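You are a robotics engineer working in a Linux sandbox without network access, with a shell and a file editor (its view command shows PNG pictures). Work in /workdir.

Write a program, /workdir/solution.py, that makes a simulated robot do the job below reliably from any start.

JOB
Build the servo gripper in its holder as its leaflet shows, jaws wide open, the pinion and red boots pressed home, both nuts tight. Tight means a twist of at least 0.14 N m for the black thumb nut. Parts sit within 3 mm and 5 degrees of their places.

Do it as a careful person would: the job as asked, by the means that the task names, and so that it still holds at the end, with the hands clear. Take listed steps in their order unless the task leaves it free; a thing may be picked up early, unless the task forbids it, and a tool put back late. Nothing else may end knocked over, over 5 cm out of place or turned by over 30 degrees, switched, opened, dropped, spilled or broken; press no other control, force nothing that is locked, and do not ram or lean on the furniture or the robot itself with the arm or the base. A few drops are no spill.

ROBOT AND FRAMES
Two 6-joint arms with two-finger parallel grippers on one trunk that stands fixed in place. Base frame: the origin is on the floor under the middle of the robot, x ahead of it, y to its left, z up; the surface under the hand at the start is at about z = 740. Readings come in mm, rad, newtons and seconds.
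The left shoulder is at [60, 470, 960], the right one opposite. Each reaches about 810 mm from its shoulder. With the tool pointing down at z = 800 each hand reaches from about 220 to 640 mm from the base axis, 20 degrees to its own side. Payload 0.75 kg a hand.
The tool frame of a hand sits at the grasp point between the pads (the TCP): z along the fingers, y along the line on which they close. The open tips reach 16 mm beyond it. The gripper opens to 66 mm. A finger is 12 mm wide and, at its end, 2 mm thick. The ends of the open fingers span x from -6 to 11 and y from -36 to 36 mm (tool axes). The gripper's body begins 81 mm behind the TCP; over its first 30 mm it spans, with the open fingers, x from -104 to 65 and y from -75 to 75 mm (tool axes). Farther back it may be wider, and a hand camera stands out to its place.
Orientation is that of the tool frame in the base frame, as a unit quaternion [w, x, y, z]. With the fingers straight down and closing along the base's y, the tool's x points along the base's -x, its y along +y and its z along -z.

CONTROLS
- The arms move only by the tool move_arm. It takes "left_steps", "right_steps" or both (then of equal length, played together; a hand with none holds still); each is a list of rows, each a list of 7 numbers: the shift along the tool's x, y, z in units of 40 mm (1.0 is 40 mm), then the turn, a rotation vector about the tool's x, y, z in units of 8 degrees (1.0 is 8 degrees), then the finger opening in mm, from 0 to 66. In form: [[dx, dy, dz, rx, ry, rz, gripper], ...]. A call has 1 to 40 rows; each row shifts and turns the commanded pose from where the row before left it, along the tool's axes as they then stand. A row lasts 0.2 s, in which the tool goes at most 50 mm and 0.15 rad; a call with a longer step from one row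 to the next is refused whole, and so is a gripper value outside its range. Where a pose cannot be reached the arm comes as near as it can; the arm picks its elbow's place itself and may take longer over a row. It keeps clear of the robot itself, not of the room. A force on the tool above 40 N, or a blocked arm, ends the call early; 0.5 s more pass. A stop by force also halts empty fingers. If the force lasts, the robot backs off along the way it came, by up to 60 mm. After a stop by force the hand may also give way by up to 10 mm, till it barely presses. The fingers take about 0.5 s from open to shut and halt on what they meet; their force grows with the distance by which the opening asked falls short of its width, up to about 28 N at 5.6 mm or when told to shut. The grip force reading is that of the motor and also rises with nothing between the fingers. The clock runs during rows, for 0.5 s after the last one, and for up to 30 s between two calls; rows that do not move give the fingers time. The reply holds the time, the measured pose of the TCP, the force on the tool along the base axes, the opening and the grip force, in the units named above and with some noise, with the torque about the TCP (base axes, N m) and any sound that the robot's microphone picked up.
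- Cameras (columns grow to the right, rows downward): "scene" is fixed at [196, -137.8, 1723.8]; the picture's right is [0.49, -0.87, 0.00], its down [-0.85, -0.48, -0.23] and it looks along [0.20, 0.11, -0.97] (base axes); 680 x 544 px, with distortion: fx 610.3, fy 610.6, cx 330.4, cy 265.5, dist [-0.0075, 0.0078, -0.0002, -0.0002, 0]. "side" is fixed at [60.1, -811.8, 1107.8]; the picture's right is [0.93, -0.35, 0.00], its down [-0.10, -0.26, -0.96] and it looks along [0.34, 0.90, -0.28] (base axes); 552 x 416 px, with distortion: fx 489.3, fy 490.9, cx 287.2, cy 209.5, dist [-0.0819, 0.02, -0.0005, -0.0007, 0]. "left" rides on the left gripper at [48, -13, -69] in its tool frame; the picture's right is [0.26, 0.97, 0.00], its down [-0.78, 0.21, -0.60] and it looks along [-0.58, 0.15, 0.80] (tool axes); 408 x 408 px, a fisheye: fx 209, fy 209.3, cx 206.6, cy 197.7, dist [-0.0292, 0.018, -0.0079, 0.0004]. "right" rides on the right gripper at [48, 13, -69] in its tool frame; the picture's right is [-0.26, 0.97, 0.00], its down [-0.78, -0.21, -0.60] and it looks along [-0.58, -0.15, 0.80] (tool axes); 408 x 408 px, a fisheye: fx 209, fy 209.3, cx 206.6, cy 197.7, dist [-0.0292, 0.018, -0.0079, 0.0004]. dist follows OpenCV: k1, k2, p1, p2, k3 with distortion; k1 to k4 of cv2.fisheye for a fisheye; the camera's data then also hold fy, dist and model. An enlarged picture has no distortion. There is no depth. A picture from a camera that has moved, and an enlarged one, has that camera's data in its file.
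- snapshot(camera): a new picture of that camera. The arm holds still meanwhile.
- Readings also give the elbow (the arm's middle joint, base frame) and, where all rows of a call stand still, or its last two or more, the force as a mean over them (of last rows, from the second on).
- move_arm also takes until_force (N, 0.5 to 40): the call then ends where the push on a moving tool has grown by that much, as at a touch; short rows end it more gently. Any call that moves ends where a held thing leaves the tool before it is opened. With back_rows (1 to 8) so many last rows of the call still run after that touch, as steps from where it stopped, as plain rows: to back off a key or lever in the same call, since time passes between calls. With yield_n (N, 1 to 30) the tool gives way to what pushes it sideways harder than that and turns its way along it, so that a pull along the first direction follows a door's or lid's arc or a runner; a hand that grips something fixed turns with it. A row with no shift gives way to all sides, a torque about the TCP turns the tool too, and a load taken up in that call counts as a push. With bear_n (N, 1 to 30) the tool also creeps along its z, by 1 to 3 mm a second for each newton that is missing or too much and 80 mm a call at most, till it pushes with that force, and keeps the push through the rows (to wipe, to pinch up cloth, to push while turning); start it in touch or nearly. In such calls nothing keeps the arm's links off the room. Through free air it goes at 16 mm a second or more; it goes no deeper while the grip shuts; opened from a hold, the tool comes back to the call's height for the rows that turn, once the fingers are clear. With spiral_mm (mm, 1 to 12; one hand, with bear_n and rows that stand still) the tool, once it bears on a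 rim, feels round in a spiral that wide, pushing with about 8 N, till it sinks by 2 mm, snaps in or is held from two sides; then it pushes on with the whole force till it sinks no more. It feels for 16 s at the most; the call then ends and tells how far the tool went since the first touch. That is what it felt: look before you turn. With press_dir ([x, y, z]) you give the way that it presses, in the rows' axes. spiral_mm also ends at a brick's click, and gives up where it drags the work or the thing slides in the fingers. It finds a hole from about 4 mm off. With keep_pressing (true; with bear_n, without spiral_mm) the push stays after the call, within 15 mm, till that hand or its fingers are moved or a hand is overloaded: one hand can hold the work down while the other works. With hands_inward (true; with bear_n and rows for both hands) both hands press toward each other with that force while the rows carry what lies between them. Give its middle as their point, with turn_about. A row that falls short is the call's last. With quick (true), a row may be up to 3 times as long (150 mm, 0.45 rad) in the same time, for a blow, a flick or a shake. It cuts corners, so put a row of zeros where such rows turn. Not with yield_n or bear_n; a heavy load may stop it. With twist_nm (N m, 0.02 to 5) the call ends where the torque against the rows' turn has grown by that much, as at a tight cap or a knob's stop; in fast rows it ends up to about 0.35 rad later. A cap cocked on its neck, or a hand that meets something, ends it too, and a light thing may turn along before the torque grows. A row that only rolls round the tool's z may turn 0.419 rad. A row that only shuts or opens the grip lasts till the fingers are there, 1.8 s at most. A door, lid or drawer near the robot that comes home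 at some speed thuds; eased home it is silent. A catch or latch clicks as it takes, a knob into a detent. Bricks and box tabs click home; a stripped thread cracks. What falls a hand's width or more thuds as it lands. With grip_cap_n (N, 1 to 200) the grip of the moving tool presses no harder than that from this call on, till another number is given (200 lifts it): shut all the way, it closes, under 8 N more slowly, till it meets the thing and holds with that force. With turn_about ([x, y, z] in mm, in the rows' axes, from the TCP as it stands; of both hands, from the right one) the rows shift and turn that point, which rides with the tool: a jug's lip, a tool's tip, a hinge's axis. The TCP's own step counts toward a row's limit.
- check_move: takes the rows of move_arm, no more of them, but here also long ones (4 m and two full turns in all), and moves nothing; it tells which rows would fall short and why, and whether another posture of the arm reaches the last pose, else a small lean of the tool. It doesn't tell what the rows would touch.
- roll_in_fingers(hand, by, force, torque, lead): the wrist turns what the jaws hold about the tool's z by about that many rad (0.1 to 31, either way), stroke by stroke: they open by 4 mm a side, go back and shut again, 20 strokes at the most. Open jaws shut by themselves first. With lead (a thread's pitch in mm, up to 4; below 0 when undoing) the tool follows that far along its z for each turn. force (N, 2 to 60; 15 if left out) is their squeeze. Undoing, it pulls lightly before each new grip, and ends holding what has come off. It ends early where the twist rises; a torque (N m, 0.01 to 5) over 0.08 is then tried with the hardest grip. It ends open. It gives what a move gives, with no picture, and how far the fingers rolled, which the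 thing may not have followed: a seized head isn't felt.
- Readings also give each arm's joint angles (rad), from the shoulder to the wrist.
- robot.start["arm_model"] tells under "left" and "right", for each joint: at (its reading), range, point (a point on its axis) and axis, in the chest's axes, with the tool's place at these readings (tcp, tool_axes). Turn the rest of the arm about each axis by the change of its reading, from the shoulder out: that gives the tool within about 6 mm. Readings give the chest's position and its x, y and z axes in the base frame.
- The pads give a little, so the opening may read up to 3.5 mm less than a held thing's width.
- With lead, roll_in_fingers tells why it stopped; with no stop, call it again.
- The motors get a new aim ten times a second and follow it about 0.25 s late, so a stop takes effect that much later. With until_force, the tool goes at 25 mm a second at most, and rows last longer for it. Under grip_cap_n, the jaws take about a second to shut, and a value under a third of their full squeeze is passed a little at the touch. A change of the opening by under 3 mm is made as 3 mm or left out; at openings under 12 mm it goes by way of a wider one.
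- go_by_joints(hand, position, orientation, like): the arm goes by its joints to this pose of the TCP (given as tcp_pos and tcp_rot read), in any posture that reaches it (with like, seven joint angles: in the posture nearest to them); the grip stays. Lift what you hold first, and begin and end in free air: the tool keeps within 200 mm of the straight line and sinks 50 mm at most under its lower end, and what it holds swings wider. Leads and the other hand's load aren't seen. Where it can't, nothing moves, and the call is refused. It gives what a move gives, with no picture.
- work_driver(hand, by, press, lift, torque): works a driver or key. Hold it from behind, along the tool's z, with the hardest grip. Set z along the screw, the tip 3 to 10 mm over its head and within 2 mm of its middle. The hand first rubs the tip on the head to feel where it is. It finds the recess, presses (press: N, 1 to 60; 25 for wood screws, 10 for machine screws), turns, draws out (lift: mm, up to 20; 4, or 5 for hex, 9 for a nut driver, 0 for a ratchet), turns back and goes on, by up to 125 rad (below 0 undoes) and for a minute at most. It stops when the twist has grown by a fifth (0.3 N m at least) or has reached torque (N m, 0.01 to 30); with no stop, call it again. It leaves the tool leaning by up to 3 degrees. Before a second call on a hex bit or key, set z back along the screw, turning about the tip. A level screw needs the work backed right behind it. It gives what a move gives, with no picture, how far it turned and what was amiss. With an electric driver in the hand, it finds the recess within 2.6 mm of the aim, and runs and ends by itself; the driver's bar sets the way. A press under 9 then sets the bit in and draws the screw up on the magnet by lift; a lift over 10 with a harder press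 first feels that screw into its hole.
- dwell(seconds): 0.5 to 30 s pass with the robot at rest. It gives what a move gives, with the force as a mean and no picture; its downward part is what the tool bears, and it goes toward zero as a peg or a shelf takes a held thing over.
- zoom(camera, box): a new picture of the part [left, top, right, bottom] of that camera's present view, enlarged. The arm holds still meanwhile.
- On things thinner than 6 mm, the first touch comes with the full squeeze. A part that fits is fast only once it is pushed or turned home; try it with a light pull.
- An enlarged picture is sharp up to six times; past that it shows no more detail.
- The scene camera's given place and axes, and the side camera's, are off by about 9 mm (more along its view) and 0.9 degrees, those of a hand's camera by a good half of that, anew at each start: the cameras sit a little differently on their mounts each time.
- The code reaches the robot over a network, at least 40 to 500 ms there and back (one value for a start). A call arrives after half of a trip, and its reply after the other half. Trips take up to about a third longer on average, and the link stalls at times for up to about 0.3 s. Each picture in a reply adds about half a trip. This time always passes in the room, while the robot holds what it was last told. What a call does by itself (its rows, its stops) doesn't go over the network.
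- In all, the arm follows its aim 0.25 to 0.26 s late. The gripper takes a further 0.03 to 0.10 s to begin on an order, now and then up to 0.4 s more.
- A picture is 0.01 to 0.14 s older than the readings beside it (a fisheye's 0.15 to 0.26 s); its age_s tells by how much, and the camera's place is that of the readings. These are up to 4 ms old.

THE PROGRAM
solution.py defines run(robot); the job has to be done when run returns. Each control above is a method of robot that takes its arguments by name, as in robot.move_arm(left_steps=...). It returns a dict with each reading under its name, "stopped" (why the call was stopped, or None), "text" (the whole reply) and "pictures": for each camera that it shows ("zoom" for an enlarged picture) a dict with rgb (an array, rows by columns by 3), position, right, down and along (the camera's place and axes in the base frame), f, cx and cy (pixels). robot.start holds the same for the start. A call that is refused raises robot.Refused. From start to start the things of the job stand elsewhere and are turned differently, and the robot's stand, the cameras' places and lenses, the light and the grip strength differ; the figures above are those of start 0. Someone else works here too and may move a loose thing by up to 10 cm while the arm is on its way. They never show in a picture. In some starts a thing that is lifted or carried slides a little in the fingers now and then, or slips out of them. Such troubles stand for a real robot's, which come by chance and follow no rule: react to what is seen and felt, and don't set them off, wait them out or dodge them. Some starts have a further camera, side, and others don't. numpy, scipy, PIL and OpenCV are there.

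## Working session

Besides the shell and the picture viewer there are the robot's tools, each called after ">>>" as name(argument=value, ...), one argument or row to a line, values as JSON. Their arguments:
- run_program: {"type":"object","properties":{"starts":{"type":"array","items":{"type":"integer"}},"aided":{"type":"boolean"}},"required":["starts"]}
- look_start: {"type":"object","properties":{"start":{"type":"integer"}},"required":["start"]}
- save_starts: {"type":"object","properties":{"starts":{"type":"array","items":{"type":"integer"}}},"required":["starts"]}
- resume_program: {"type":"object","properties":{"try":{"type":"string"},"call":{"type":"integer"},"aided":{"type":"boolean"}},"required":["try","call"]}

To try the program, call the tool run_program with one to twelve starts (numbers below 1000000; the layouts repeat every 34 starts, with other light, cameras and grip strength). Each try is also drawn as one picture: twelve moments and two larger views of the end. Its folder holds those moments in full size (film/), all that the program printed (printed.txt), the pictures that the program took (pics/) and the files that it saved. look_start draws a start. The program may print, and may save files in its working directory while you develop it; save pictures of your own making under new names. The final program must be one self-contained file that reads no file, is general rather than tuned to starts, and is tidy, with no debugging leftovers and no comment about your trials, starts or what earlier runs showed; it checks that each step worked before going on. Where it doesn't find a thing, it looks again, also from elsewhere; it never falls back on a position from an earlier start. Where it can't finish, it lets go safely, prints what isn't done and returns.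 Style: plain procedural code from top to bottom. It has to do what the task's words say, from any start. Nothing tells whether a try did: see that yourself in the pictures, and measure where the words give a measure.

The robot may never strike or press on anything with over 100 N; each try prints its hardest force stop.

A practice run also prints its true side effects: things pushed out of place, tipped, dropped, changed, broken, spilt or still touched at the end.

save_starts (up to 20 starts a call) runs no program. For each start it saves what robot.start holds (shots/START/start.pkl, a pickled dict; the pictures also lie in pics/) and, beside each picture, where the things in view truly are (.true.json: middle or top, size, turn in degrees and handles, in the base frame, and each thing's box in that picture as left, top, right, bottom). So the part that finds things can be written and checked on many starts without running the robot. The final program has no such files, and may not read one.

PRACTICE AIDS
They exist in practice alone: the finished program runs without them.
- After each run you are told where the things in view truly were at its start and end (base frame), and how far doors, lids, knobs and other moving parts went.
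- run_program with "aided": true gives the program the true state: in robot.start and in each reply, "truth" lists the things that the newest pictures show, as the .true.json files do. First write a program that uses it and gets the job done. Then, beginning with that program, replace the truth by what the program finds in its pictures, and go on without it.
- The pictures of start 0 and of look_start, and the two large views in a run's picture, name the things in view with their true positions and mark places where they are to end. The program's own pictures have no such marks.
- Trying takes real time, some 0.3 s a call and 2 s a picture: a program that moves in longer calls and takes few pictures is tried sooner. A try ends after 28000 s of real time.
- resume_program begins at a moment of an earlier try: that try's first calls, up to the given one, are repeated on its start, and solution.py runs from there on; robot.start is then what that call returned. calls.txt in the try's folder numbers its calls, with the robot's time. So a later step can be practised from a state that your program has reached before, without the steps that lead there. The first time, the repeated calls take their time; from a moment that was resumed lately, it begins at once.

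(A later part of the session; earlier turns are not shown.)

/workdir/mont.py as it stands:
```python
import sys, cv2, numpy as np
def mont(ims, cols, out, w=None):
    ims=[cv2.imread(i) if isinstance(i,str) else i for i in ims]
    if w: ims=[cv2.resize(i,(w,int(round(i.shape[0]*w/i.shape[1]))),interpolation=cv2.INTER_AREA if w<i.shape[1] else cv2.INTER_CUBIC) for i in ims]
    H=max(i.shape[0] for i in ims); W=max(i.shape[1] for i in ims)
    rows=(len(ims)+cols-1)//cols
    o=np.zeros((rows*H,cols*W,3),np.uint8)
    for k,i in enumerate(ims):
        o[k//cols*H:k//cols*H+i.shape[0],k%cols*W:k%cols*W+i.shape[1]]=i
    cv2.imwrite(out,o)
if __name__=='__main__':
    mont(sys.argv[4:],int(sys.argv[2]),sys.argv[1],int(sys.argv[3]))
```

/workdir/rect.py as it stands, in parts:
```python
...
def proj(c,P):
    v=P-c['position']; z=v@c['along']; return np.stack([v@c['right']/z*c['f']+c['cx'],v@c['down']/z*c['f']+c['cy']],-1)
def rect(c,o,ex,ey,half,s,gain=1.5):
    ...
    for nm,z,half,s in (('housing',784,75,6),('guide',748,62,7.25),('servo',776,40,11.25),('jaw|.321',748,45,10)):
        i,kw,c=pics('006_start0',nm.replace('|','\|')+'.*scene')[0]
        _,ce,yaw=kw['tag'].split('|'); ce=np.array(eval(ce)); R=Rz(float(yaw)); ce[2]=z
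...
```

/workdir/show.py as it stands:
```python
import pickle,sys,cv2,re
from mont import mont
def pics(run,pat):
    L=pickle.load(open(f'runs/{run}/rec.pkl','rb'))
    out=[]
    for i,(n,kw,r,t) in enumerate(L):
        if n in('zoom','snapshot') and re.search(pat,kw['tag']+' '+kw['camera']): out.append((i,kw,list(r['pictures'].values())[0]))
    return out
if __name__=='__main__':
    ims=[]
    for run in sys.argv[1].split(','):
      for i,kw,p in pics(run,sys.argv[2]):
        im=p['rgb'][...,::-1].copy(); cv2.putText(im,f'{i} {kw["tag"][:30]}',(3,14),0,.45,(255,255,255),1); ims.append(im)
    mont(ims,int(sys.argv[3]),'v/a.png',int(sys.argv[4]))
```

View /workdir/v/a.png

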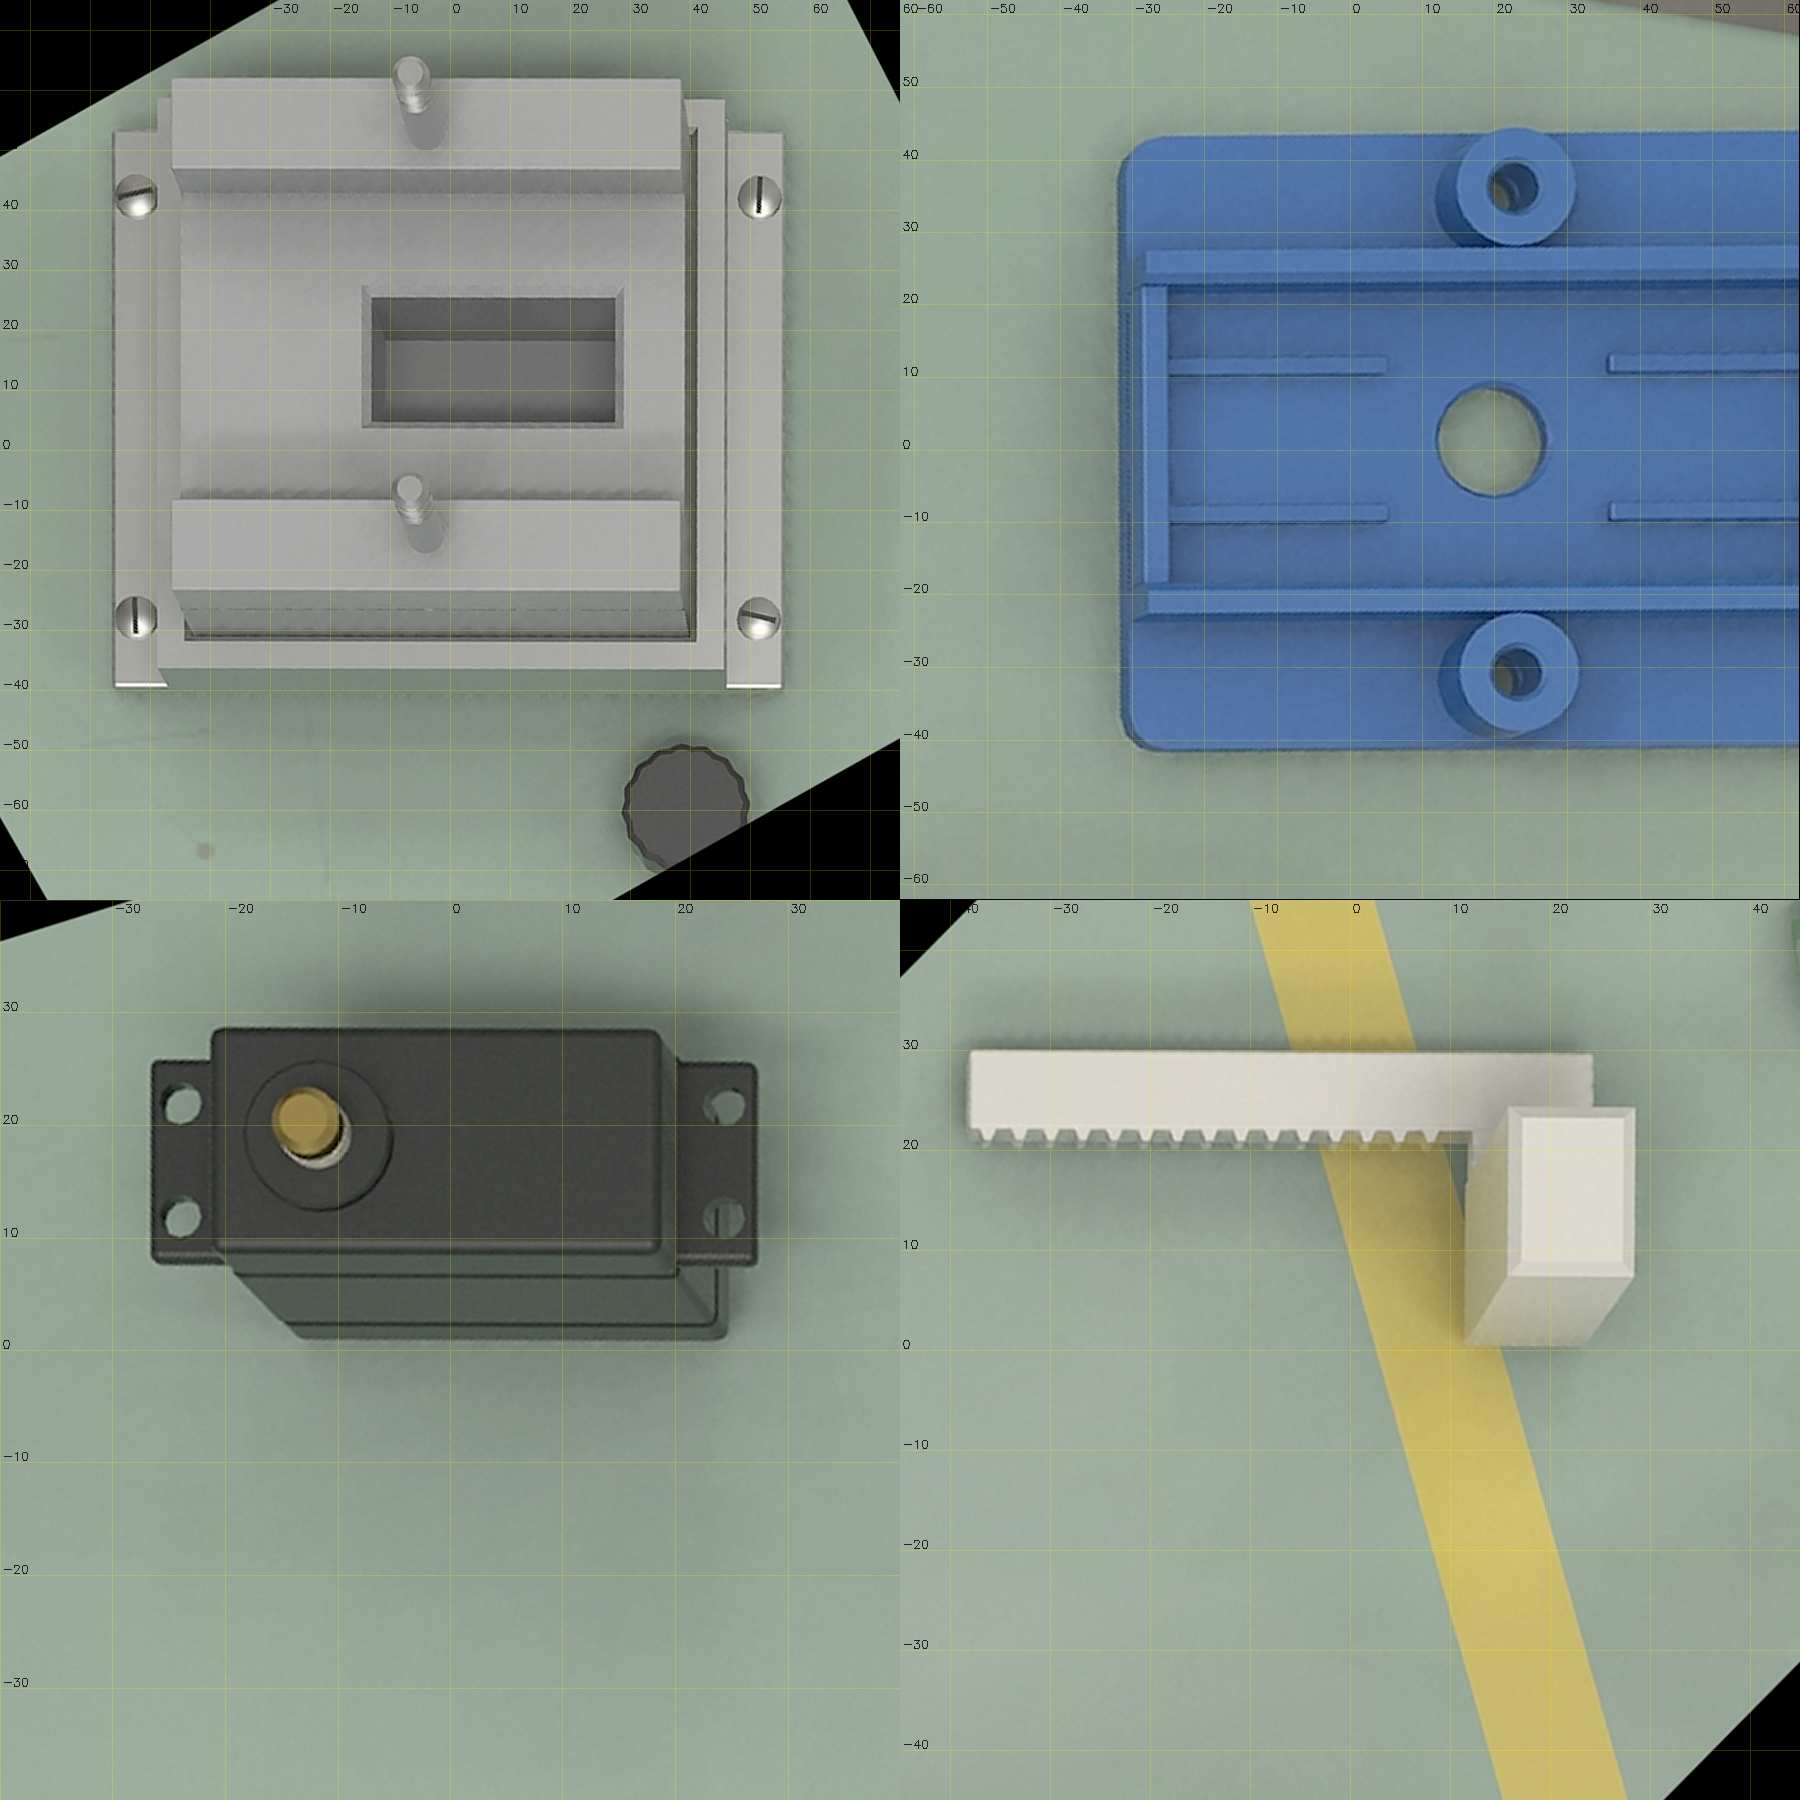

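```bash
mkdir -p /workdir/src; cd /workdir/src; cat > a_geometry.py <<'EOF'
import cv2
import numpy as np
from scipy.spatial import ConvexHull

# ---------------------------------------------------------------------------
# Poses: 4 x 4 matrices, millimetres and radians
# ---------------------------------------------------------------------------

DEG = np.pi / 180
UP = np.array([0.0, 0.0, 1.0])


def unit(v):
    return np.asarray(v, float) / (np.linalg.norm(v, axis=-1, keepdims=True) + 1e-12)


def shift(x, y=None, z=None):
    pose = np.eye(4)
    pose[:3, 3] = x if y is None else (x, y, z)
    return pose


def turn(vector):
    pose = np.eye(4)
    pose[:3, :3] = cv2.Rodrigues(np.asarray(vector, float))[0]
    return pose


def turn_x(angle):
    return turn([angle, 0, 0])


def turn_y(angle):
    return turn([0, angle, 0])


def turn_z(angle):
    return turn([0, 0, angle])


def inverse(pose):
    result = np.eye(4)
    result[:3, :3] = pose[:3, :3].T
    result[:3, 3] = -pose[:3, :3].T @ pose[:3, 3]
    return result


def apply(pose, points):
    return np.asarray(points, float) @ pose[:3, :3].T + pose[:3, 3]


def from_six(six):
    """Pose from a shift and a rotation vector."""
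    return shift(six[:3]) @ turn(six[3:])


def to_six(pose):
    rot = pose[:3, :3]
    axis = np.array([rot[2, 1] - rot[1, 2], rot[0, 2] - rot[2, 0], rot[1, 0] - rot[0, 1]]) / 2
    sine, cosine = np.linalg.norm(axis), (np.trace(rot) - 1) / 2
    if cosine < -0.99:
        vector = cv2.Rodrigues(np.ascontiguousarray(rot))[0].ravel()
    else:
        vector = axis * (np.arctan2(sine, cosine) / sine if sine > 1e-9 else 1.0)
    return np.concatenate([pose[:3, 3], vector])


def yaw_of(pose):
    return np.arctan2(pose[1, 0] - pose[0, 1], pose[0, 0] + pose[1, 1])


def tilt_of(pose):
    return np.arccos(np.clip(pose[2, 2], -1, 1))


def wrap(angle, period=2 * np.pi):
    return (angle + period / 2) % period - period / 2


def spread(mm, degrees):
    """Six standard deviations from one or three of each kind."""
    return np.concatenate([np.ones(3) * mm, np.ones(3) * degrees * DEG])


EOF
cat > b_shapes.py <<'EOF'
# ---------------------------------------------------------------------------
# Shapes: convex solids (what they hide and hit) and their edges (what is seen)
# ---------------------------------------------------------------------------

EDGE_STEP = 1.5


def hull_planes(corners):
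    """Faces [nx, ny, nz, d] of the convex hull; inside is n.p + d < 0."""
    planes = ConvexHull(corners).equations
    return planes[np.unique(planes.round(4), axis=0, return_index=True)[1]]


def segment(a, b):
    """Samples [point, direction] along a straight edge."""
    a, b = np.asarray(a, float), np.asarray(b, float)
    count = max(1, int(round(np.linalg.norm(b - a) / EDGE_STEP)))
    points = a + (np.arange(count)[:, None] + 0.5) / count * (b - a)
    return np.hstack([points, np.tile(unit(b - a), (count, 1))])


def outline(polygon, z):
    return np.vstack([segment([*a, z], [*b, z]) for a, b in zip(polygon, np.roll(polygon, -1, 0))])


def circle(x, y, radius, z):
    count = max(12, int(2 * np.pi * radius / EDGE_STEP))
    a = np.arange(count) * 2 * np.pi / count
    return np.column_stack([x + radius * np.cos(a), y + radius * np.sin(a), 0 * a + z,
                            -np.sin(a), np.cos(a), 0 * a])


def rectangle(x0, x1, y0, y1):
    return np.array([[x0, y0], [x1, y0], [x1, y1], [x0, y1]], float)


def raised(polygon, z0, z1):
    return np.array([[x, y, z] for z in (z0, z1) for x, y in polygon])


def block(x0, x1, y0, y1, z0, z1):
    polygon = rectangle(x0, x1, y0, y1)
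    edges = [outline(polygon, z0), outline(polygon, z1)]
    edges += [segment([x, y, z0], [x, y, z1]) for x, y in polygon]
    return {"corners": raised(polygon, z0, z1), "edges": np.vstack(edges)}


def rounded_slab(half_x, half_y, radius, z0, z1):
    polygon = []
    for quarter, (sx, sy) in enumerate([(1, 1), (-1, 1), (-1, -1), (1, -1)]):
        for a in (quarter + np.linspace(0, 1, 4)) * np.pi / 2:
            polygon.append([sx * (half_x - radius) + radius * np.cos(a),
                            sy * (half_y - radius) + radius * np.sin(a)])
    polygon = np.array(polygon)
    return {"corners": raised(polygon, z0, z1),
            "edges": np.vstack([outline(polygon, z0), outline(polygon, z1)])}


def cylinder(x, y, radius, z0, z1, rims=(0, 1)):
    a = np.arange(16) * np.pi / 8
    polygon = np.column_stack([x + radius * np.cos(a), y + radius * np.sin(a)])
    edges = [np.zeros((0, 6))] + [circle(x, y, radius, (z0, z1)[rim]) for rim in rims]
    return {"corners": raised(polygon, z0, z1), "edges": np.vstack(edges),
            "round": (x, y, radius, z0, z1)}


def depth_outside(solids, points):
    """How far each point lies outside the nearest solid (below zero: inside)."""
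    planes, starts = solids
    distance = points @ planes[:, :3].T + planes[:, 3]
    return np.maximum.reduceat(distance, starts, axis=1).min(axis=1)


def join_solids(plane_sets):
    starts = np.cumsum([0] + [len(planes) for planes in plane_sets[:-1]])
    return np.vstack(plane_sets), starts


def make_shape(pieces, marks=(), hidden=()):
    """Union of pieces. Marks are further edges; hidden pieces have no edges."""
    solids = join_solids([hull_planes(piece["corners"]) for piece in [*pieces, *hidden]])
    edges = np.vstack([piece["edges"] for piece in pieces])
    first = unit(np.cross(edges[:, 3:], [0.31, 0.17, 0.93]))
    second = np.cross(edges[:, 3:], first)
    filled = sum(depth_outside(solids, edges[:, :3] + 0.4 * (np.cos(a) * first + np.sin(a) * second)) < 0
                 for a in (np.arange(24) + 0.37) * np.pi / 12)
    edges = edges[(np.abs(filled - 12) > 2) & (filled < 22)]
    corners = np.vstack([piece["corners"] for piece in [*pieces, *hidden]])
    return {"solids": solids, "edges": np.vstack([edges, *marks]), "corners": corners,
            "pieces": [piece["corners"] for piece in [*pieces, *hidden]],
            "rounds": [piece["round"] for piece in pieces if "round" in piece]}


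EOF
cat > d_vision.py <<'EOF'
# ---------------------------------------------------------------------------
# Finding a known shape in a picture. A body is a pair (shape, pose).
# ---------------------------------------------------------------------------

def make_view(picture):
    """An enlarged picture with its camera and its colour gradients."""
    pose = np.eye(4)
    axes = np.column_stack([picture["right"], picture["down"], picture["along"]])
    left, _, right = np.linalg.svd(axes)
    pose[:3, :3], pose[:3, 3] = left @ right, picture["position"]
    rgb = cv2.GaussianBlur(np.asarray(picture["rgb"], np.float32), (0, 0), 0.8)
    red, green, blue = np.moveaxis(np.log(rgb + 18), 2, 0)
    tones = np.dstack([(red + green + blue) / 3, (red - green) * 0.9, (red + green - 2 * blue) * 0.5])
    gradients = np.dstack([cv2.Sobel(tones, cv2.CV_32F, 1, 0) / 8, cv2.Sobel(tones, cv2.CV_32F, 0, 1) / 8])
    grain = float(np.median(np.linalg.norm(gradients[::3, ::3], axis=2)))
    return {"rgb": rgb, "tones": tones, "gradients": gradients, "faint": 0.004 + 1.5 * grain,
            "pose": pose, "f": picture["f"], "centre": np.array([picture["cx"], picture["cy"]]),
            "size": np.array(rgb.shape[1::-1])}


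def project(view, points):
    """Pixels of points that are given in the camera's frame."""
    return points[..., :2] / np.maximum(points[..., 2:], 1e-3) * view["f"] + view["centre"]


def sample(image, pixels):
    pixels = np.asarray(pixels, np.float32)
    flat = pixels.reshape(-1, 2)
    padded = np.vstack([flat, np.zeros((-len(flat) % 256 + 256, 2), np.float32)]).reshape(-1, 256, 2)
    values = cv2.remap(image, padded, None, cv2.INTER_LINEAR, borderMode=cv2.BORDER_REPLICATE)
    return values.reshape(-1, *image.shape[2:])[:len(flat)].reshape(*pixels.shape[:-1], *image.shape[2:])


def in_picture(view, points, margin=3):
    pixels = project(view, points)
    return (points[:, 2] > 10) & np.all((pixels > margin) & (pixels < view["size"] - 1 - margin), axis=1)


def blocked(bodies, points, grow=-0.2):
    """Whether the bodies stand between the camera and each point (all in the camera's frame)."""
    result = np.zeros(len(points), bool)
    for shape, pose in bodies:
        planes, starts = shape["solids"]
        normals = planes[:, :3] @ pose[:3, :3].T
        at_camera = planes[:, 3] - normals @ pose[:3, 3] - grow
        rate = points @ normals.T
        rate[np.abs(rate) < 1e-9] = 1e-9
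        crossing = -at_camera / rate
        enter = np.maximum.reduceat(np.where(rate < 0, crossing, 0), starts, axis=1)
        leave = np.minimum.reduceat(np.where(rate > 0, crossing, 1), starts, axis=1)
        result |= np.any(np.maximum(enter, 0) < np.minimum(leave, 1), axis=1)
    return result


def seen_edges(view, bodies, screens=(), most=600):
    """Edge samples of the bodies that nothing hides, in the camera's frame."""
    edges = []
    for shape, pose in bodies:
        eye = inverse(pose)[:3, 3]
        own = [shape["edges"]]
        for x, y, radius, z0, z1 in shape["rounds"]:
            away = np.hypot(eye[0] - x, eye[1] - y)
            if away > 1.2 * radius:
                for side in (-1, 1):
                    a = np.arctan2(eye[1] - y, eye[0] - x) + side * np.arccos(radius / away)
                    foot = [x + radius * np.cos(a), y + radius * np.sin(a)]
                    own.append(segment([*foot, z0], [*foot, z1]))
        own = np.vstack(own)
        edges.append(np.hstack([apply(pose, own[:, :3]), own[:, 3:] @ pose[:3, :3].T]))
    edges = np.vstack(edges)
    edges = edges[in_picture(view, edges[:, :3])]
    edges = edges[np.linalg.norm(np.cross(unit(edges[:, :3]), edges[:, 3:]), axis=1) > 0.25]
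    edges = edges[::1 + len(edges) // (3 * most)]
    edges = edges[~blocked(bodies, edges[:, :3])]
    edges = edges[~blocked(screens, edges[:, :3], grow=0.6)]
    return edges[::1 + len(edges) // (2 * most)]


def edge_pixels(view, edges):
    """Where the edge samples lie in the picture, and their normals there."""
    pixels = project(view, edges[:, :3])
    along = unit(project(view, edges[:, :3] + 0.1 * edges[:, 3:]) - pixels)
    return pixels, along[:, ::-1] * [1, -1]


def edge_strength(view, pixels, normals):
    """Change of colour across the normals, and the part of it that runs the wrong way."""
    gradient = np.concatenate([sample(view["gradients"][..., :3], pixels),
                               sample(view["gradients"][..., 3:], pixels)], axis=-1)
    nx, ny = normals[..., :1], normals[..., 1:]
    across = np.linalg.norm(gradient[..., :3] * nx + gradient[..., 3:] * ny, axis=-1)
    along = np.linalg.norm(gradient[..., :3] * ny - gradient[..., 3:] * nx, axis=-1)
    return across, along


def match_edges(view, pixels, normals, reach):
    """For each sample the offset to the likeliest edge along its normal, and its merit."""
    offsets = np.arange(-24, 25) * max(0.5, reach / 20)
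    offsets = offsets[np.abs(offsets) <= reach + 1]
    across, along = edge_strength(view, pixels[:, None] + offsets[:, None] * normals[:, None], normals[:, None])
    clear = np.maximum(across - 1.3 * along, 0)
    merit = clear ** 2 / (clear ** 2 + view["faint"] ** 2) * (0.75 + 0.25 * clear / (clear + 8 * view["faint"]))
    merit[:, 1:-1] *= (across[:, 1:-1] >= across[:, :-2]) & (across[:, 1:-1] >= across[:, 2:])
    merit[:, [0, -1]] = 0
    best = np.clip(np.argmax(merit * np.exp(-(offsets / reach) ** 2), axis=1), 1, len(offsets) - 2)
    rows = np.arange(len(pixels))
    before, at, after = (across[rows, best + k] for k in (-1, 0, 1))
    fine = np.clip((before - after) / (2 * np.minimum(before - 2 * at + after, -1e-9)), -0.5, 0.5)
    return offsets[best] + fine * (offsets[1] - offsets[0]), merit[rows, best]


def pixel_slopes(view, points, normals, pivot):
    """How far samples move along their normals for small shifts and turns about the pivot."""
    depth = points[:, 2:]
    pull = np.hstack([normals, -np.sum(normals * points[:, :2], axis=1, keepdims=True) / depth]) * view["f"] / depth
    return np.hstack([pull @ pivot[:3, :3], np.cross(points - pivot[:3, 3], pull) @ pivot[:3, :3]])


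def fit_edges(view, bodies, pivot, sigma, screens=(), start=None, reaches=(9, 6, 4, 3, 2, 2)):
    """Move the bodies as one, about the pivot, till their edges lie on the picture's.

    All poses are in the camera's frame. sigma tells how far the true place may be from the given
    one along the pivot's axes. Gives the motion, the share of edges found, and the uncertainty.
    """
    motion = np.eye(4) if start is None else start
    result = {"motion": motion, "found": 0.0, "count": 0, "sigma": sigma, "information": np.zeros((6, 6))}
    for reach in reaches:
        edges = seen_edges(view, [(shape, motion @ pose) for shape, pose in bodies], screens)
        if len(edges) < 12:
            return dict(result, found=0.0)
        pixels, normals = edge_pixels(view, edges)
        offset, merit = match_edges(view, pixels, normals, reach)
        slopes = pixel_slopes(view, edges[:, :3], normals, motion @ pivot)
        so_far = to_six(inverse(pivot) @ motion @ pivot)
        worth = min(1.0, 40 / len(edges)) / max(0.5, reach / 5) ** 2
        step = np.zeros(6)
        for width in (1.2, 0.8, 0.6, 0.5):
            left_over = (offset - slopes @ step) / max(width * reach, 1.2)
            weight = worth * merit * np.maximum(1 - left_over ** 2, 0) ** 2
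            information = slopes.T @ (slopes * weight[:, None])
            total = information + np.diag(sigma ** -2.0)
            step = np.linalg.solve(total, slopes.T @ (weight * offset) - so_far / sigma ** 2)
        motion = motion @ pivot @ from_six(step) @ inverse(pivot)
        near = np.exp(-((offset - slopes @ step) / 1.3) ** 2)
        result = {"motion": motion, "found": float(np.mean(merit * near)), "count": len(edges),
                  "sigma": np.sqrt(np.diag(np.linalg.inv(total))), "information": information}
    return result


def direction_maps(view, coarse):
    """For eight edge directions, how well an edge near each pixel agrees (every coarse-th pixel)."""
    if ("maps", coarse) not in view:
        gx, gy = view["gradients"][..., :3], view["gradients"][..., 3:]
        xx, xy, yy = (gx * gx).sum(2), (gx * gy).sum(2), (gy * gy).sum(2)
        maps = []
        for a in np.arange(8) * np.pi / 8:
            across = xx * np.cos(a) ** 2 + xy * np.sin(2 * a) + yy * np.sin(a) ** 2
            clear = np.maximum(across - 4 * (xx + yy - across), 0).astype(np.float32)
            merit = cv2.dilate(clear / (clear + (2 * view["faint"]) ** 2), np.ones((coarse | 1, coarse | 1)))
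            maps.append(cv2.GaussianBlur(merit, (0, 0), 0.6 * coarse)[::coarse, ::coarse])
        view["maps", coarse] = np.array(maps, np.float32)
    return view["maps", coarse]


def best_shift(view, pixels, normals, radius, coarse=3):
    """The shift in the picture, within the radius, that puts the most samples on edges."""
    span = int(radius / coarse) + 1
    maps = np.pad(direction_maps(view, coarse), ((0, 0), (span, span + 1), (span, span + 1)))
    bins = np.round(np.arctan2(normals[:, 1], normals[:, 0]) * 8 / np.pi).astype(int) % 8
    score = np.zeros((2 * span + 1, 2 * span + 1), np.float32)
    for (column, row), which in zip(np.round(pixels / coarse).astype(int), bins):
        score += maps[which, row:row + 2 * span + 1, column:column + 2 * span + 1]
    steps = np.arange(-span, span + 1)
    score *= (1 - 0.12 * (steps[:, None] ** 2 + steps ** 2) / span ** 2) / len(pixels)
    row, column = np.unravel_index(np.argmax(score), score.shape)
    return np.array([steps[column], steps[row]]) * coarse, float(score[row, column])


def locate(view, bodies, pivot, sigma, screens=(), starts=None, radius=0.0, keep=3):
    """Like fit_edges, from several starting motions, each first slid by up to radius mm."""
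    trials = []
    for start in starts or [np.eye(4)]:
        edges = seen_edges(view, [(shape, start @ pose) for shape, pose in bodies], screens, most=150)
        if len(edges) < 12:
            continue
        middle = np.median(edges[:, :3], axis=0)
        moved, score = best_shift(view, *edge_pixels(view, edges), radius * view["f"] / middle[2])
        target = unit(middle + [*(moved * middle[2] / view["f"]), 0]) * np.linalg.norm(middle)
        trials.append((score, shift(target - middle) @ start))
    trials.sort(key=lambda trial: -trial[0])
    fits = [fit_edges(view, bodies, pivot, sigma, screens, start) for _, start in trials[:keep]]
    fits.append(fit_edges(view, bodies, pivot, sigma, screens, (starts or [None])[0]))
    return max(fits, key=lambda fit: fit["found"] * min(1.0, fit["count"] / 40))


EOF
cd ..; cat > pm.py <<'EOF'
# parametric models for measuring
import numpy as np
for f in ('a_geometry','b_shapes','d_vision'): exec(open(f'/workdir/src/{f}.py').read())
P0=dict(
 housing=dict(h=42.,ri=27.,zr=44.,zf=32.,sy=33.5,sr=3.,zs=73.,ho=47.5,hi=43.,zh=18.,fx=57.5,zl=2.,px0=-10.4,px1=30.4,py=10.4,pc=1.5,scx=53.,scy=36.,scr=3.6,fy=47.5),
 plate=dict(hx=50.,hy=42.,cr=6.,t=3.,r0=20.5,r1=24.5,rx=48.,zr=10.,e0=44.5,ze=10.,by=33.5,br=8.,bh=3.6,zb=12.,ch=7.5,ry=10.,rw=1.2,rx0=15.,rz=5.,rc=1.5),
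 cover=dict(hx=18.,hy=42.,cr=7.,t=8.,by=33.5,bh=3.5,ch=6.5),
 servo=dict(hx=20.,hy=10.,z=36.,tx=27.,ty=9.,t0=26.5,t1=29.,sx=-10.,sr=2.9,zs=42.,hr=1.8),
 rack=dict(L=56.5,px=5.5,py=7.5,pz=50.,y0=11.5,y1=20.3,bz=8.,c=1.2,gz=3.),
 pinion=dict(r=11.,z0=4.,z1=12.,hr=5.5,hz=25.,c=.8),
 nut=dict(r=10.7,z0=5.,z1=16.,cr=7.,c=1.),
 boot=dict(hx=9.5,hy=11.5,z=24.,ix=6.5,iy=8.5,zl=20.5),
)
def build(n,p):
    g=type('o',(),p)
    if n=='housing':
        ps=[block(-g.h,g.h,-g.h,g.h,4,g.zf)]
        mk=[outline(rectangle(g.px0,g.px1,-g.py,g.py),g.zf+.01)] if 0 else []
        ps=[block(-g.h,g.px0,-g.h,g.h,4,g.zf),block(g.px1,g.h,-g.h,g.h,4,g.zf),block(-g.h,g.h,g.py,g.h,4,g.zf),block(-g.h,g.h,-g.h,-g.py,4,g.zf)]
        for s in(-1,1):
            ps+=[block(-g.h,g.h,*sorted([s*g.ri,s*g.h]),g.zf,g.zr),cylinder(0,s*g.sy,g.sr,g.zr,g.zs,rims=()),
                 block(-g.ho,g.ho,*sorted([s*g.hi,s*g.ho]),0,g.zh),block(*sorted([s*g.hi,s*g.ho]),-g.ho,g.ho,0,g.zh),
                 block(*sorted([s*g.ho,s*g.fx]),-g.fy,g.fy,0,g.zl)]
            mk+=[circle(s*g.scx,t*g.scy,g.scr,g.zl+.3) for t in(-1,1)]+[circle(0,s*g.sy,g.sr-.3,g.zs)]
        return make_shape(ps,mk)
    if n=='plate':
        ps=[rounded_slab(g.hx,g.hy,g.cr,0,g.t)]; mk=[circle(0,0,g.ch,g.t)]
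        for s in(-1,1):
            ps+=[block(-g.rx,g.rx,*sorted([s*g.r0,s*g.r1]),g.t,g.zr),block(*sorted([s*g.e0,s*g.rx]),-g.r0,g.r0,g.t,g.ze),cylinder(0,s*g.by,g.br,g.t,g.zb)]
            ps+=[block(*sorted([t*g.rx0,t*g.e0]),s*g.ry-g.rw,s*g.ry+g.rw,g.t,g.rz) for t in(-1,1)]
            mk+=[circle(0,s*g.by,g.bh,g.zb)]
        return make_shape(ps,mk)
    if n=='cover':
        return make_shape([rounded_slab(g.hx,g.hy,g.cr,0,g.t)],[circle(0,0,g.ch,g.t)]+[circle(0,s*g.by,g.bh,g.t) for s in(-1,1)])
    if n=='servo':
        return make_shape([block(-g.hx,g.hx,-g.hy,g.hy,0,g.z),block(-g.tx,g.tx,-g.ty,g.ty,g.t0,g.t1),cylinder(g.sx,0,g.sr,g.z,g.zs)])
    if n=='rack':
        return make_shape([block(-g.px,g.px,-g.py,g.py,0,g.pz),block(-g.L,g.px,g.y0,g.y1,0,g.bz),block(-g.px,g.px,g.py,g.y0,g.gz,g.bz)])
    if n=='pinion':
        return make_shape([cylinder(0,0,g.r,g.z0,g.z1),cylinder(0,0,g.hr,g.z1,g.hz)])
    if n=='nut':
        return make_shape([cylinder(0,0,g.r,g.z0,g.z1),cylinder(0,0,g.cr,0,g.z0)])
    if n=='boot':
        return make_shape([block(-g.hx,g.hx,-g.hy,g.hy,0,g.z)],[outline(rectangle(-g.ix,g.ix,-g.iy,g.iy),0),outline(rectangle(-g.hx,g.hx,-g.hy,g.hy),g.zl)])
NAMES={'gripper housing':'housing','guide plate':'plate','gripper cover':'cover','gripper servo':'servo','rack jaw':'rack','pinion':'pinion','black thumb nut':'nut','finger boot':'boot'}
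def true_pose(n,ce,yaw):
    T=shift(ce[0],ce[1],740)@turn_z(yaw*DEG)
    if n=='rack': T=T@shift(25.5,-6.4,0)
    if n=='boot': T=T@shift(0,0,9.5)@turn_y(-np.pi/2)@shift(0,0,-12)
    return T
def draw(view,bodies,screens=(),scale=1,col=(255,255,0),im=None):
    if im is None: im=cv2.resize((255*(view['rgb'][...,::-1]/255)**.75).astype(np.uint8),None,fx=scale,fy=scale,interpolation=cv2.INTER_CUBIC)
    e=seen_edges(view,bodies,screens,most=3000)
    if len(e):
        px,n=edge_pixels(view,e)
        for u in px: cv2.circle(im,tuple(int(x) for x in np.round(((u+.5)*scale-.5)*16)),10,col,-1,cv2.LINE_AA,4)
    return im
EOF
cat > meas.py <<'EOF'
import sys,pickle,time
from pm import *
from show import pics
from mont import mont
n=sys.argv[1]; p=dict(P0[n]); fixed=sys.argv[2].split(',')
full=[k for k,v in NAMES.items() if v==n][0]
V=[]
S=build(n,p)
for run in('006_start0','006_start8','006_start14'):
    for i,kw,c in pics(run,full):
        _,ce,yaw=kw['tag'].split('|'); v=make_view(c); T=inverse(v['pose'])@true_pose(n,eval(ce),float(yaw))
        hand=kw['camera'] in('left','right')
        sig=spread(20,4 if hand else 1.)
        if not hand:
            sig[:3]=12
        f=locate(v,[(S,T)],T,sig,radius=28)
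        V.append([v,T,f['motion'],sig,f['found'],kw['camera']])
print(np.round([v[4] for v in V],2))
V=[v for v in V if v[4]>.6*np.max([v[4] for v in V])]
keys=[k for k in p if k not in fixed]
for it in range(6):
    S=build(n,p); Sk=[build(n,dict(p,**{k:p[k]+.05})) for k in keys]
    A=np.eye(len(keys))*.3; b=np.zeros(len(keys))
    for w in V:
        v,T,M,sig=w[:4]; f=fit_edges(v,[(S,T)],T,sig,start=M,reaches=(4,3,2)); w[2]=M=f['motion']; w[4]=f['found']
        e=seen_edges(v,[(S,M@T)],most=3000); px,nm=edge_pixels(v,e); r=[9,7,5,4,3,2.5][it]; off,me=match_edges(v,px,nm,r)
        J=[]
        for s in Sk:
            e2=seen_edges(v,[(s,M@T)],most=3000)
            d=np.linalg.norm(e[:,None,:3]-e2[None,:,:3],axis=2)+5*(1-np.abs(e[:,3:]@e2[:,3:].T)); j=d.argmin(1); dd=e2[j,:3]-e[:,:3]; dd-=np.sum(dd*e[:,3:],1,keepdims=True)*e[:,3:]
            dd[np.linalg.norm(dd,axis=1)>.12]=0
            J.append(np.sum((project(v,e[:,:3]+dd)-px)*nm,1)/.05)
        J=np.array(J).T; G=pixel_slopes(v,e[:,:3],nm,M@T); W=me*np.maximum(1-(off/r)**2,0)**2*.3
        Gi=np.linalg.inv(G.T@(G*W[:,None])+np.diag(sig**-2.)); JG=J.T@(G*W[:,None])
        so=to_six(inverse(T)@M@T)
        A+=J.T@(J*W[:,None])-JG@Gi@JG.T; b+=J.T@(W*off)-JG@Gi@(G.T@(W*off)-so/sig**2)
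    d=np.linalg.solve(A,b)*1.3
    for k,x in zip(keys,d): p[k]+=x
print(n,'found',np.mean([w[4] for w in V]).round(2),', '.join(f'{k}={p[k]:.2f}' for k in p))
S=build(n,p); ims=[]
for cam in('scene','side','left|right'):
    for w in [w for w in V if w[5] in cam][:2]:
        im=draw(w[0],[(S,w[2]@w[1])],scale=2); u=project(w[0],apply(w[2]@w[1],S['corners']))*2
        c=(u.min(0)+u.max(0))/2; h=(u.max(0)-u.min(0)).max()/2+15
        ims.append(cv2.getRectSubPix(im,(int(2*h),int(2*h)),tuple(c)))
mont(ims,3,f'v/m_{n}.png',600)
EOF
time python3 meas.py housing h; python3 meas.py plate hx,hy,rc
```

```text
[0.51 0.4  0.48 0.54 0.45 0.4  0.53 0.41 0.47 0.22 0.53 0.21]
housing found 0.57 h=42.00, ri=27.05, zr=44.40, zf=32.07, sy=32.96, sr=2.94, zs=72.03, ho=48.02, hi=43.36, zh=17.36, fx=57.44, zl=2.61, px0=-10.24, px1=30.43, py=10.19, pc=1.50, scx=53.47, scy=35.60, scr=3.52, fy=47.69
[0.57 0.34 0.51 0.56 0.51 0.38 0.5  0.47 0.55 0.43 0.36 0.39]
plate found 0.61 hx=50.00, hy=42.00, cr=5.14, t=3.67, r0=20.36, r1=24.54, rx=50.00, zr=11.35, e0=46.48, ze=9.85, by=32.96, br=7.97, bh=3.13, zb=11.90, ch=7.26, ry=10.85, rw=0.57, rx0=14.78, rz=4.12, rc=1.50
real	1m21.182s
user	2m36.169s
sys	0m2.461s
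```

View /workdir/v/m_housing.png

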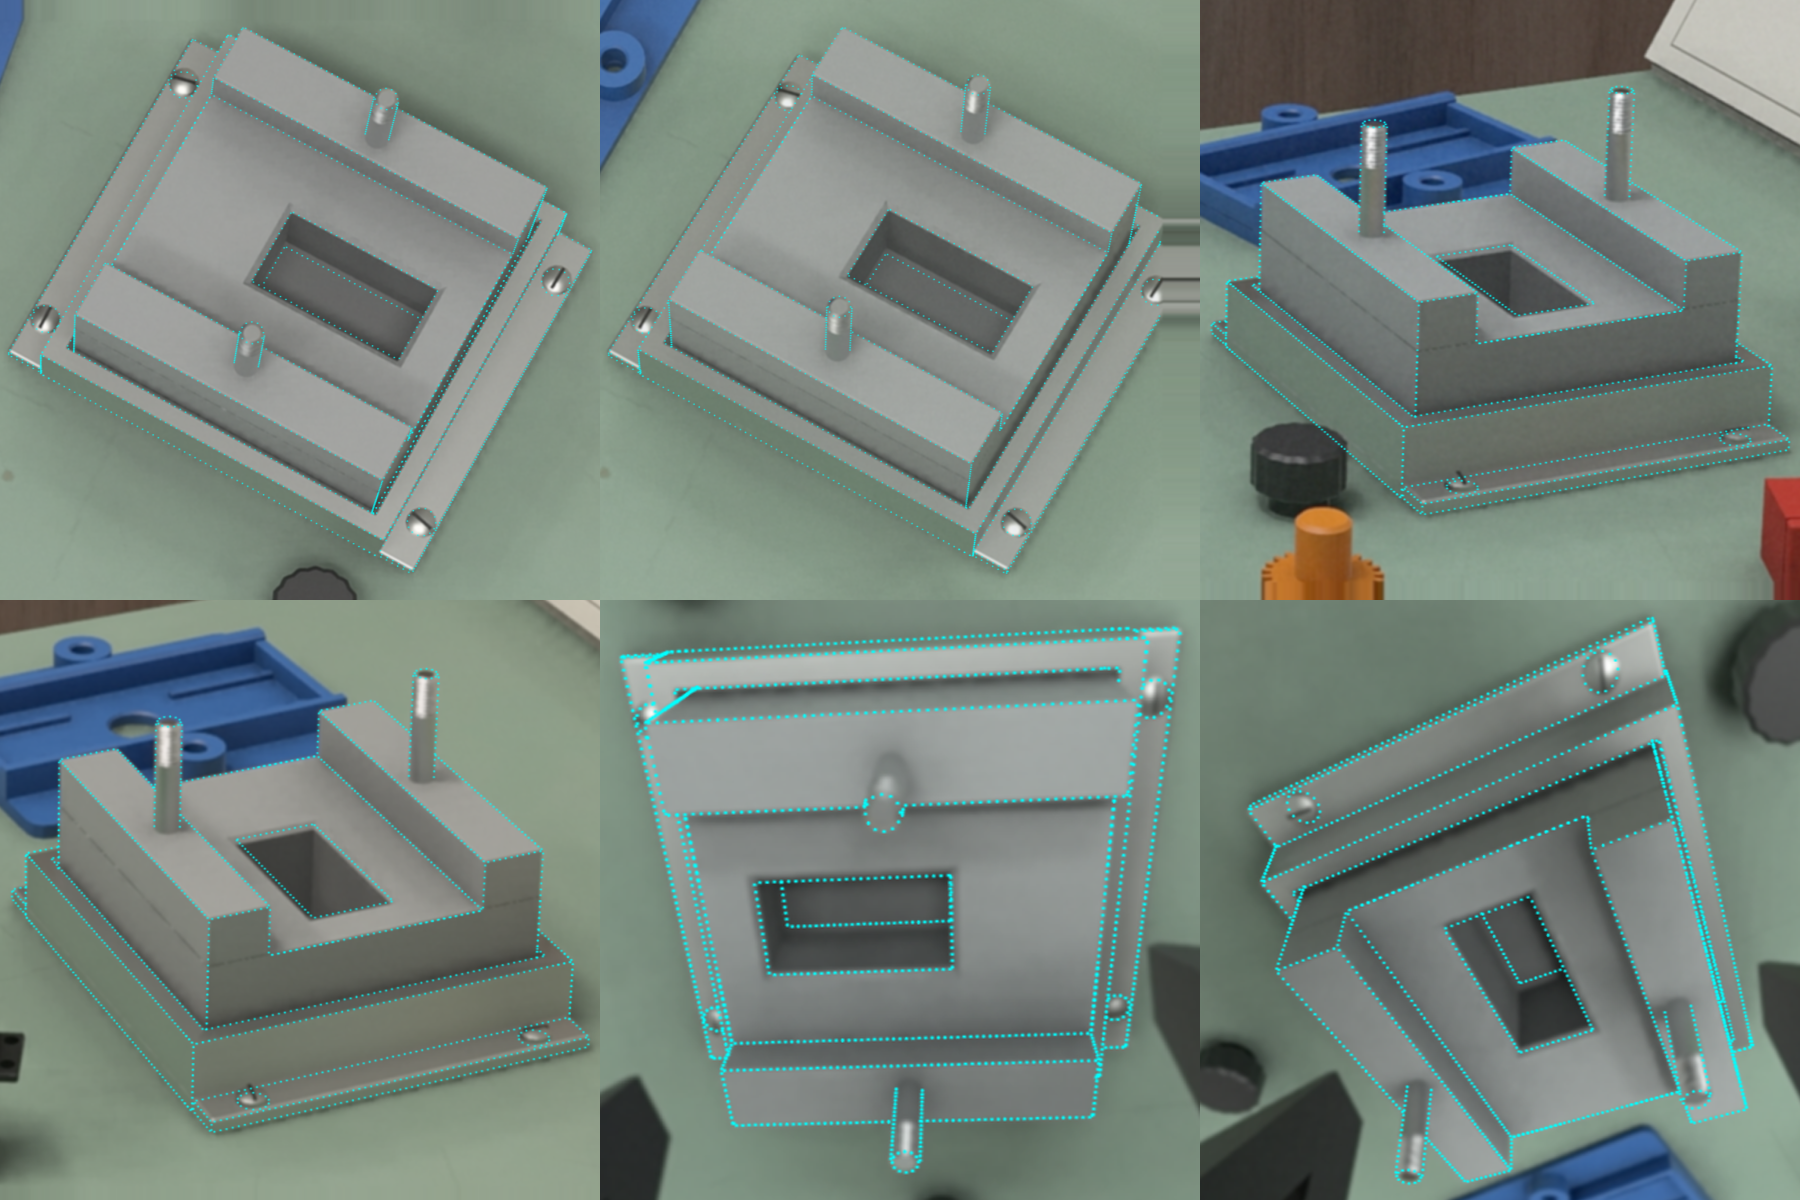

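```bash
cd /workdir; export OMP_NUM_THREADS=1 OPENBLAS_NUM_THREADS=1; (python3 meas.py cover hy; python3 meas.py servo tx,hr;  python3 meas.py nut z1,c ) > v/o1.txt & (python3 meas.py rack pz,c; python3 meas.py pinion hz,c; python3 meas.py boot z) > v/o2.txt; wait; cat v/o1.txt v/o2.txt; python3 mont.py v/a.png 2 900 v/m_cover.png v/m_servo.png v/m_nut.png v/m_rack.png v/m_pinion.png v/m_boot.png
```

```text
[0.77 0.78 0.74 0.71 0.46 0.79 0.66 0.75 0.76 0.07 0.74 0.82]
cover found 0.81 hx=18.07, hy=42.00, cr=8.14, t=7.38, by=32.96, bh=3.08, ch=6.39
[0.65 0.45 0.68 0.65 0.69 0.61 0.61 0.67 0.65 0.07 0.58 0.56]
servo found 0.63 hx=19.83, hy=9.69, z=34.24, tx=27.00, ty=8.83, t0=26.25, t1=26.46, sx=-10.12, sr=3.00, zs=40.96, hr=1.80
[0.53 0.45 0.47 0.46 0.67 0.48 0.56 0.6  0.51 0.5  0.54 0.53 0.75 0.55
 0.75 0.55 0.5  0.18 0.5  0.24 0.32 0.54 0.48 0.59]
nut found 0.66 r=10.73, z0=6.76, z1=16.00, cr=6.33, c=1.00
[0.53 0.53 0.48 0.34 0.5  0.54 0.54 0.55 0.3  0.3  0.44 0.49 0.5  0.46
 0.49 0.42 0.41 0.07 0.42 0.19 0.48 0.42 0.48 0.43]
rack found 0.58 L=56.14, px=6.07, py=8.10, pz=50.00, y0=11.90, y1=20.13, bz=7.68, c=1.20, gz=2.55
[0.25 0.35 0.36 0.4  0.13 0.3  0.37 0.38 0.26 0.36 0.36 0.39]
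pinion found 0.37 r=11.20, z0=4.47, z1=13.33, hr=5.69, hz=25.00, c=0.80
[0.67 0.59 0.67 0.77 0.58 0.37 0.77 0.76 0.72 0.61 0.71 0.64 0.72 0.6
 0.53 0.6  0.67 0.07 0.6  0.59 0.42 0.44 0.71 0.4 ]
boot found 0.69 hx=9.32, hy=11.44, z=24.00, ix=7.67, iy=9.56, zl=20.51
```

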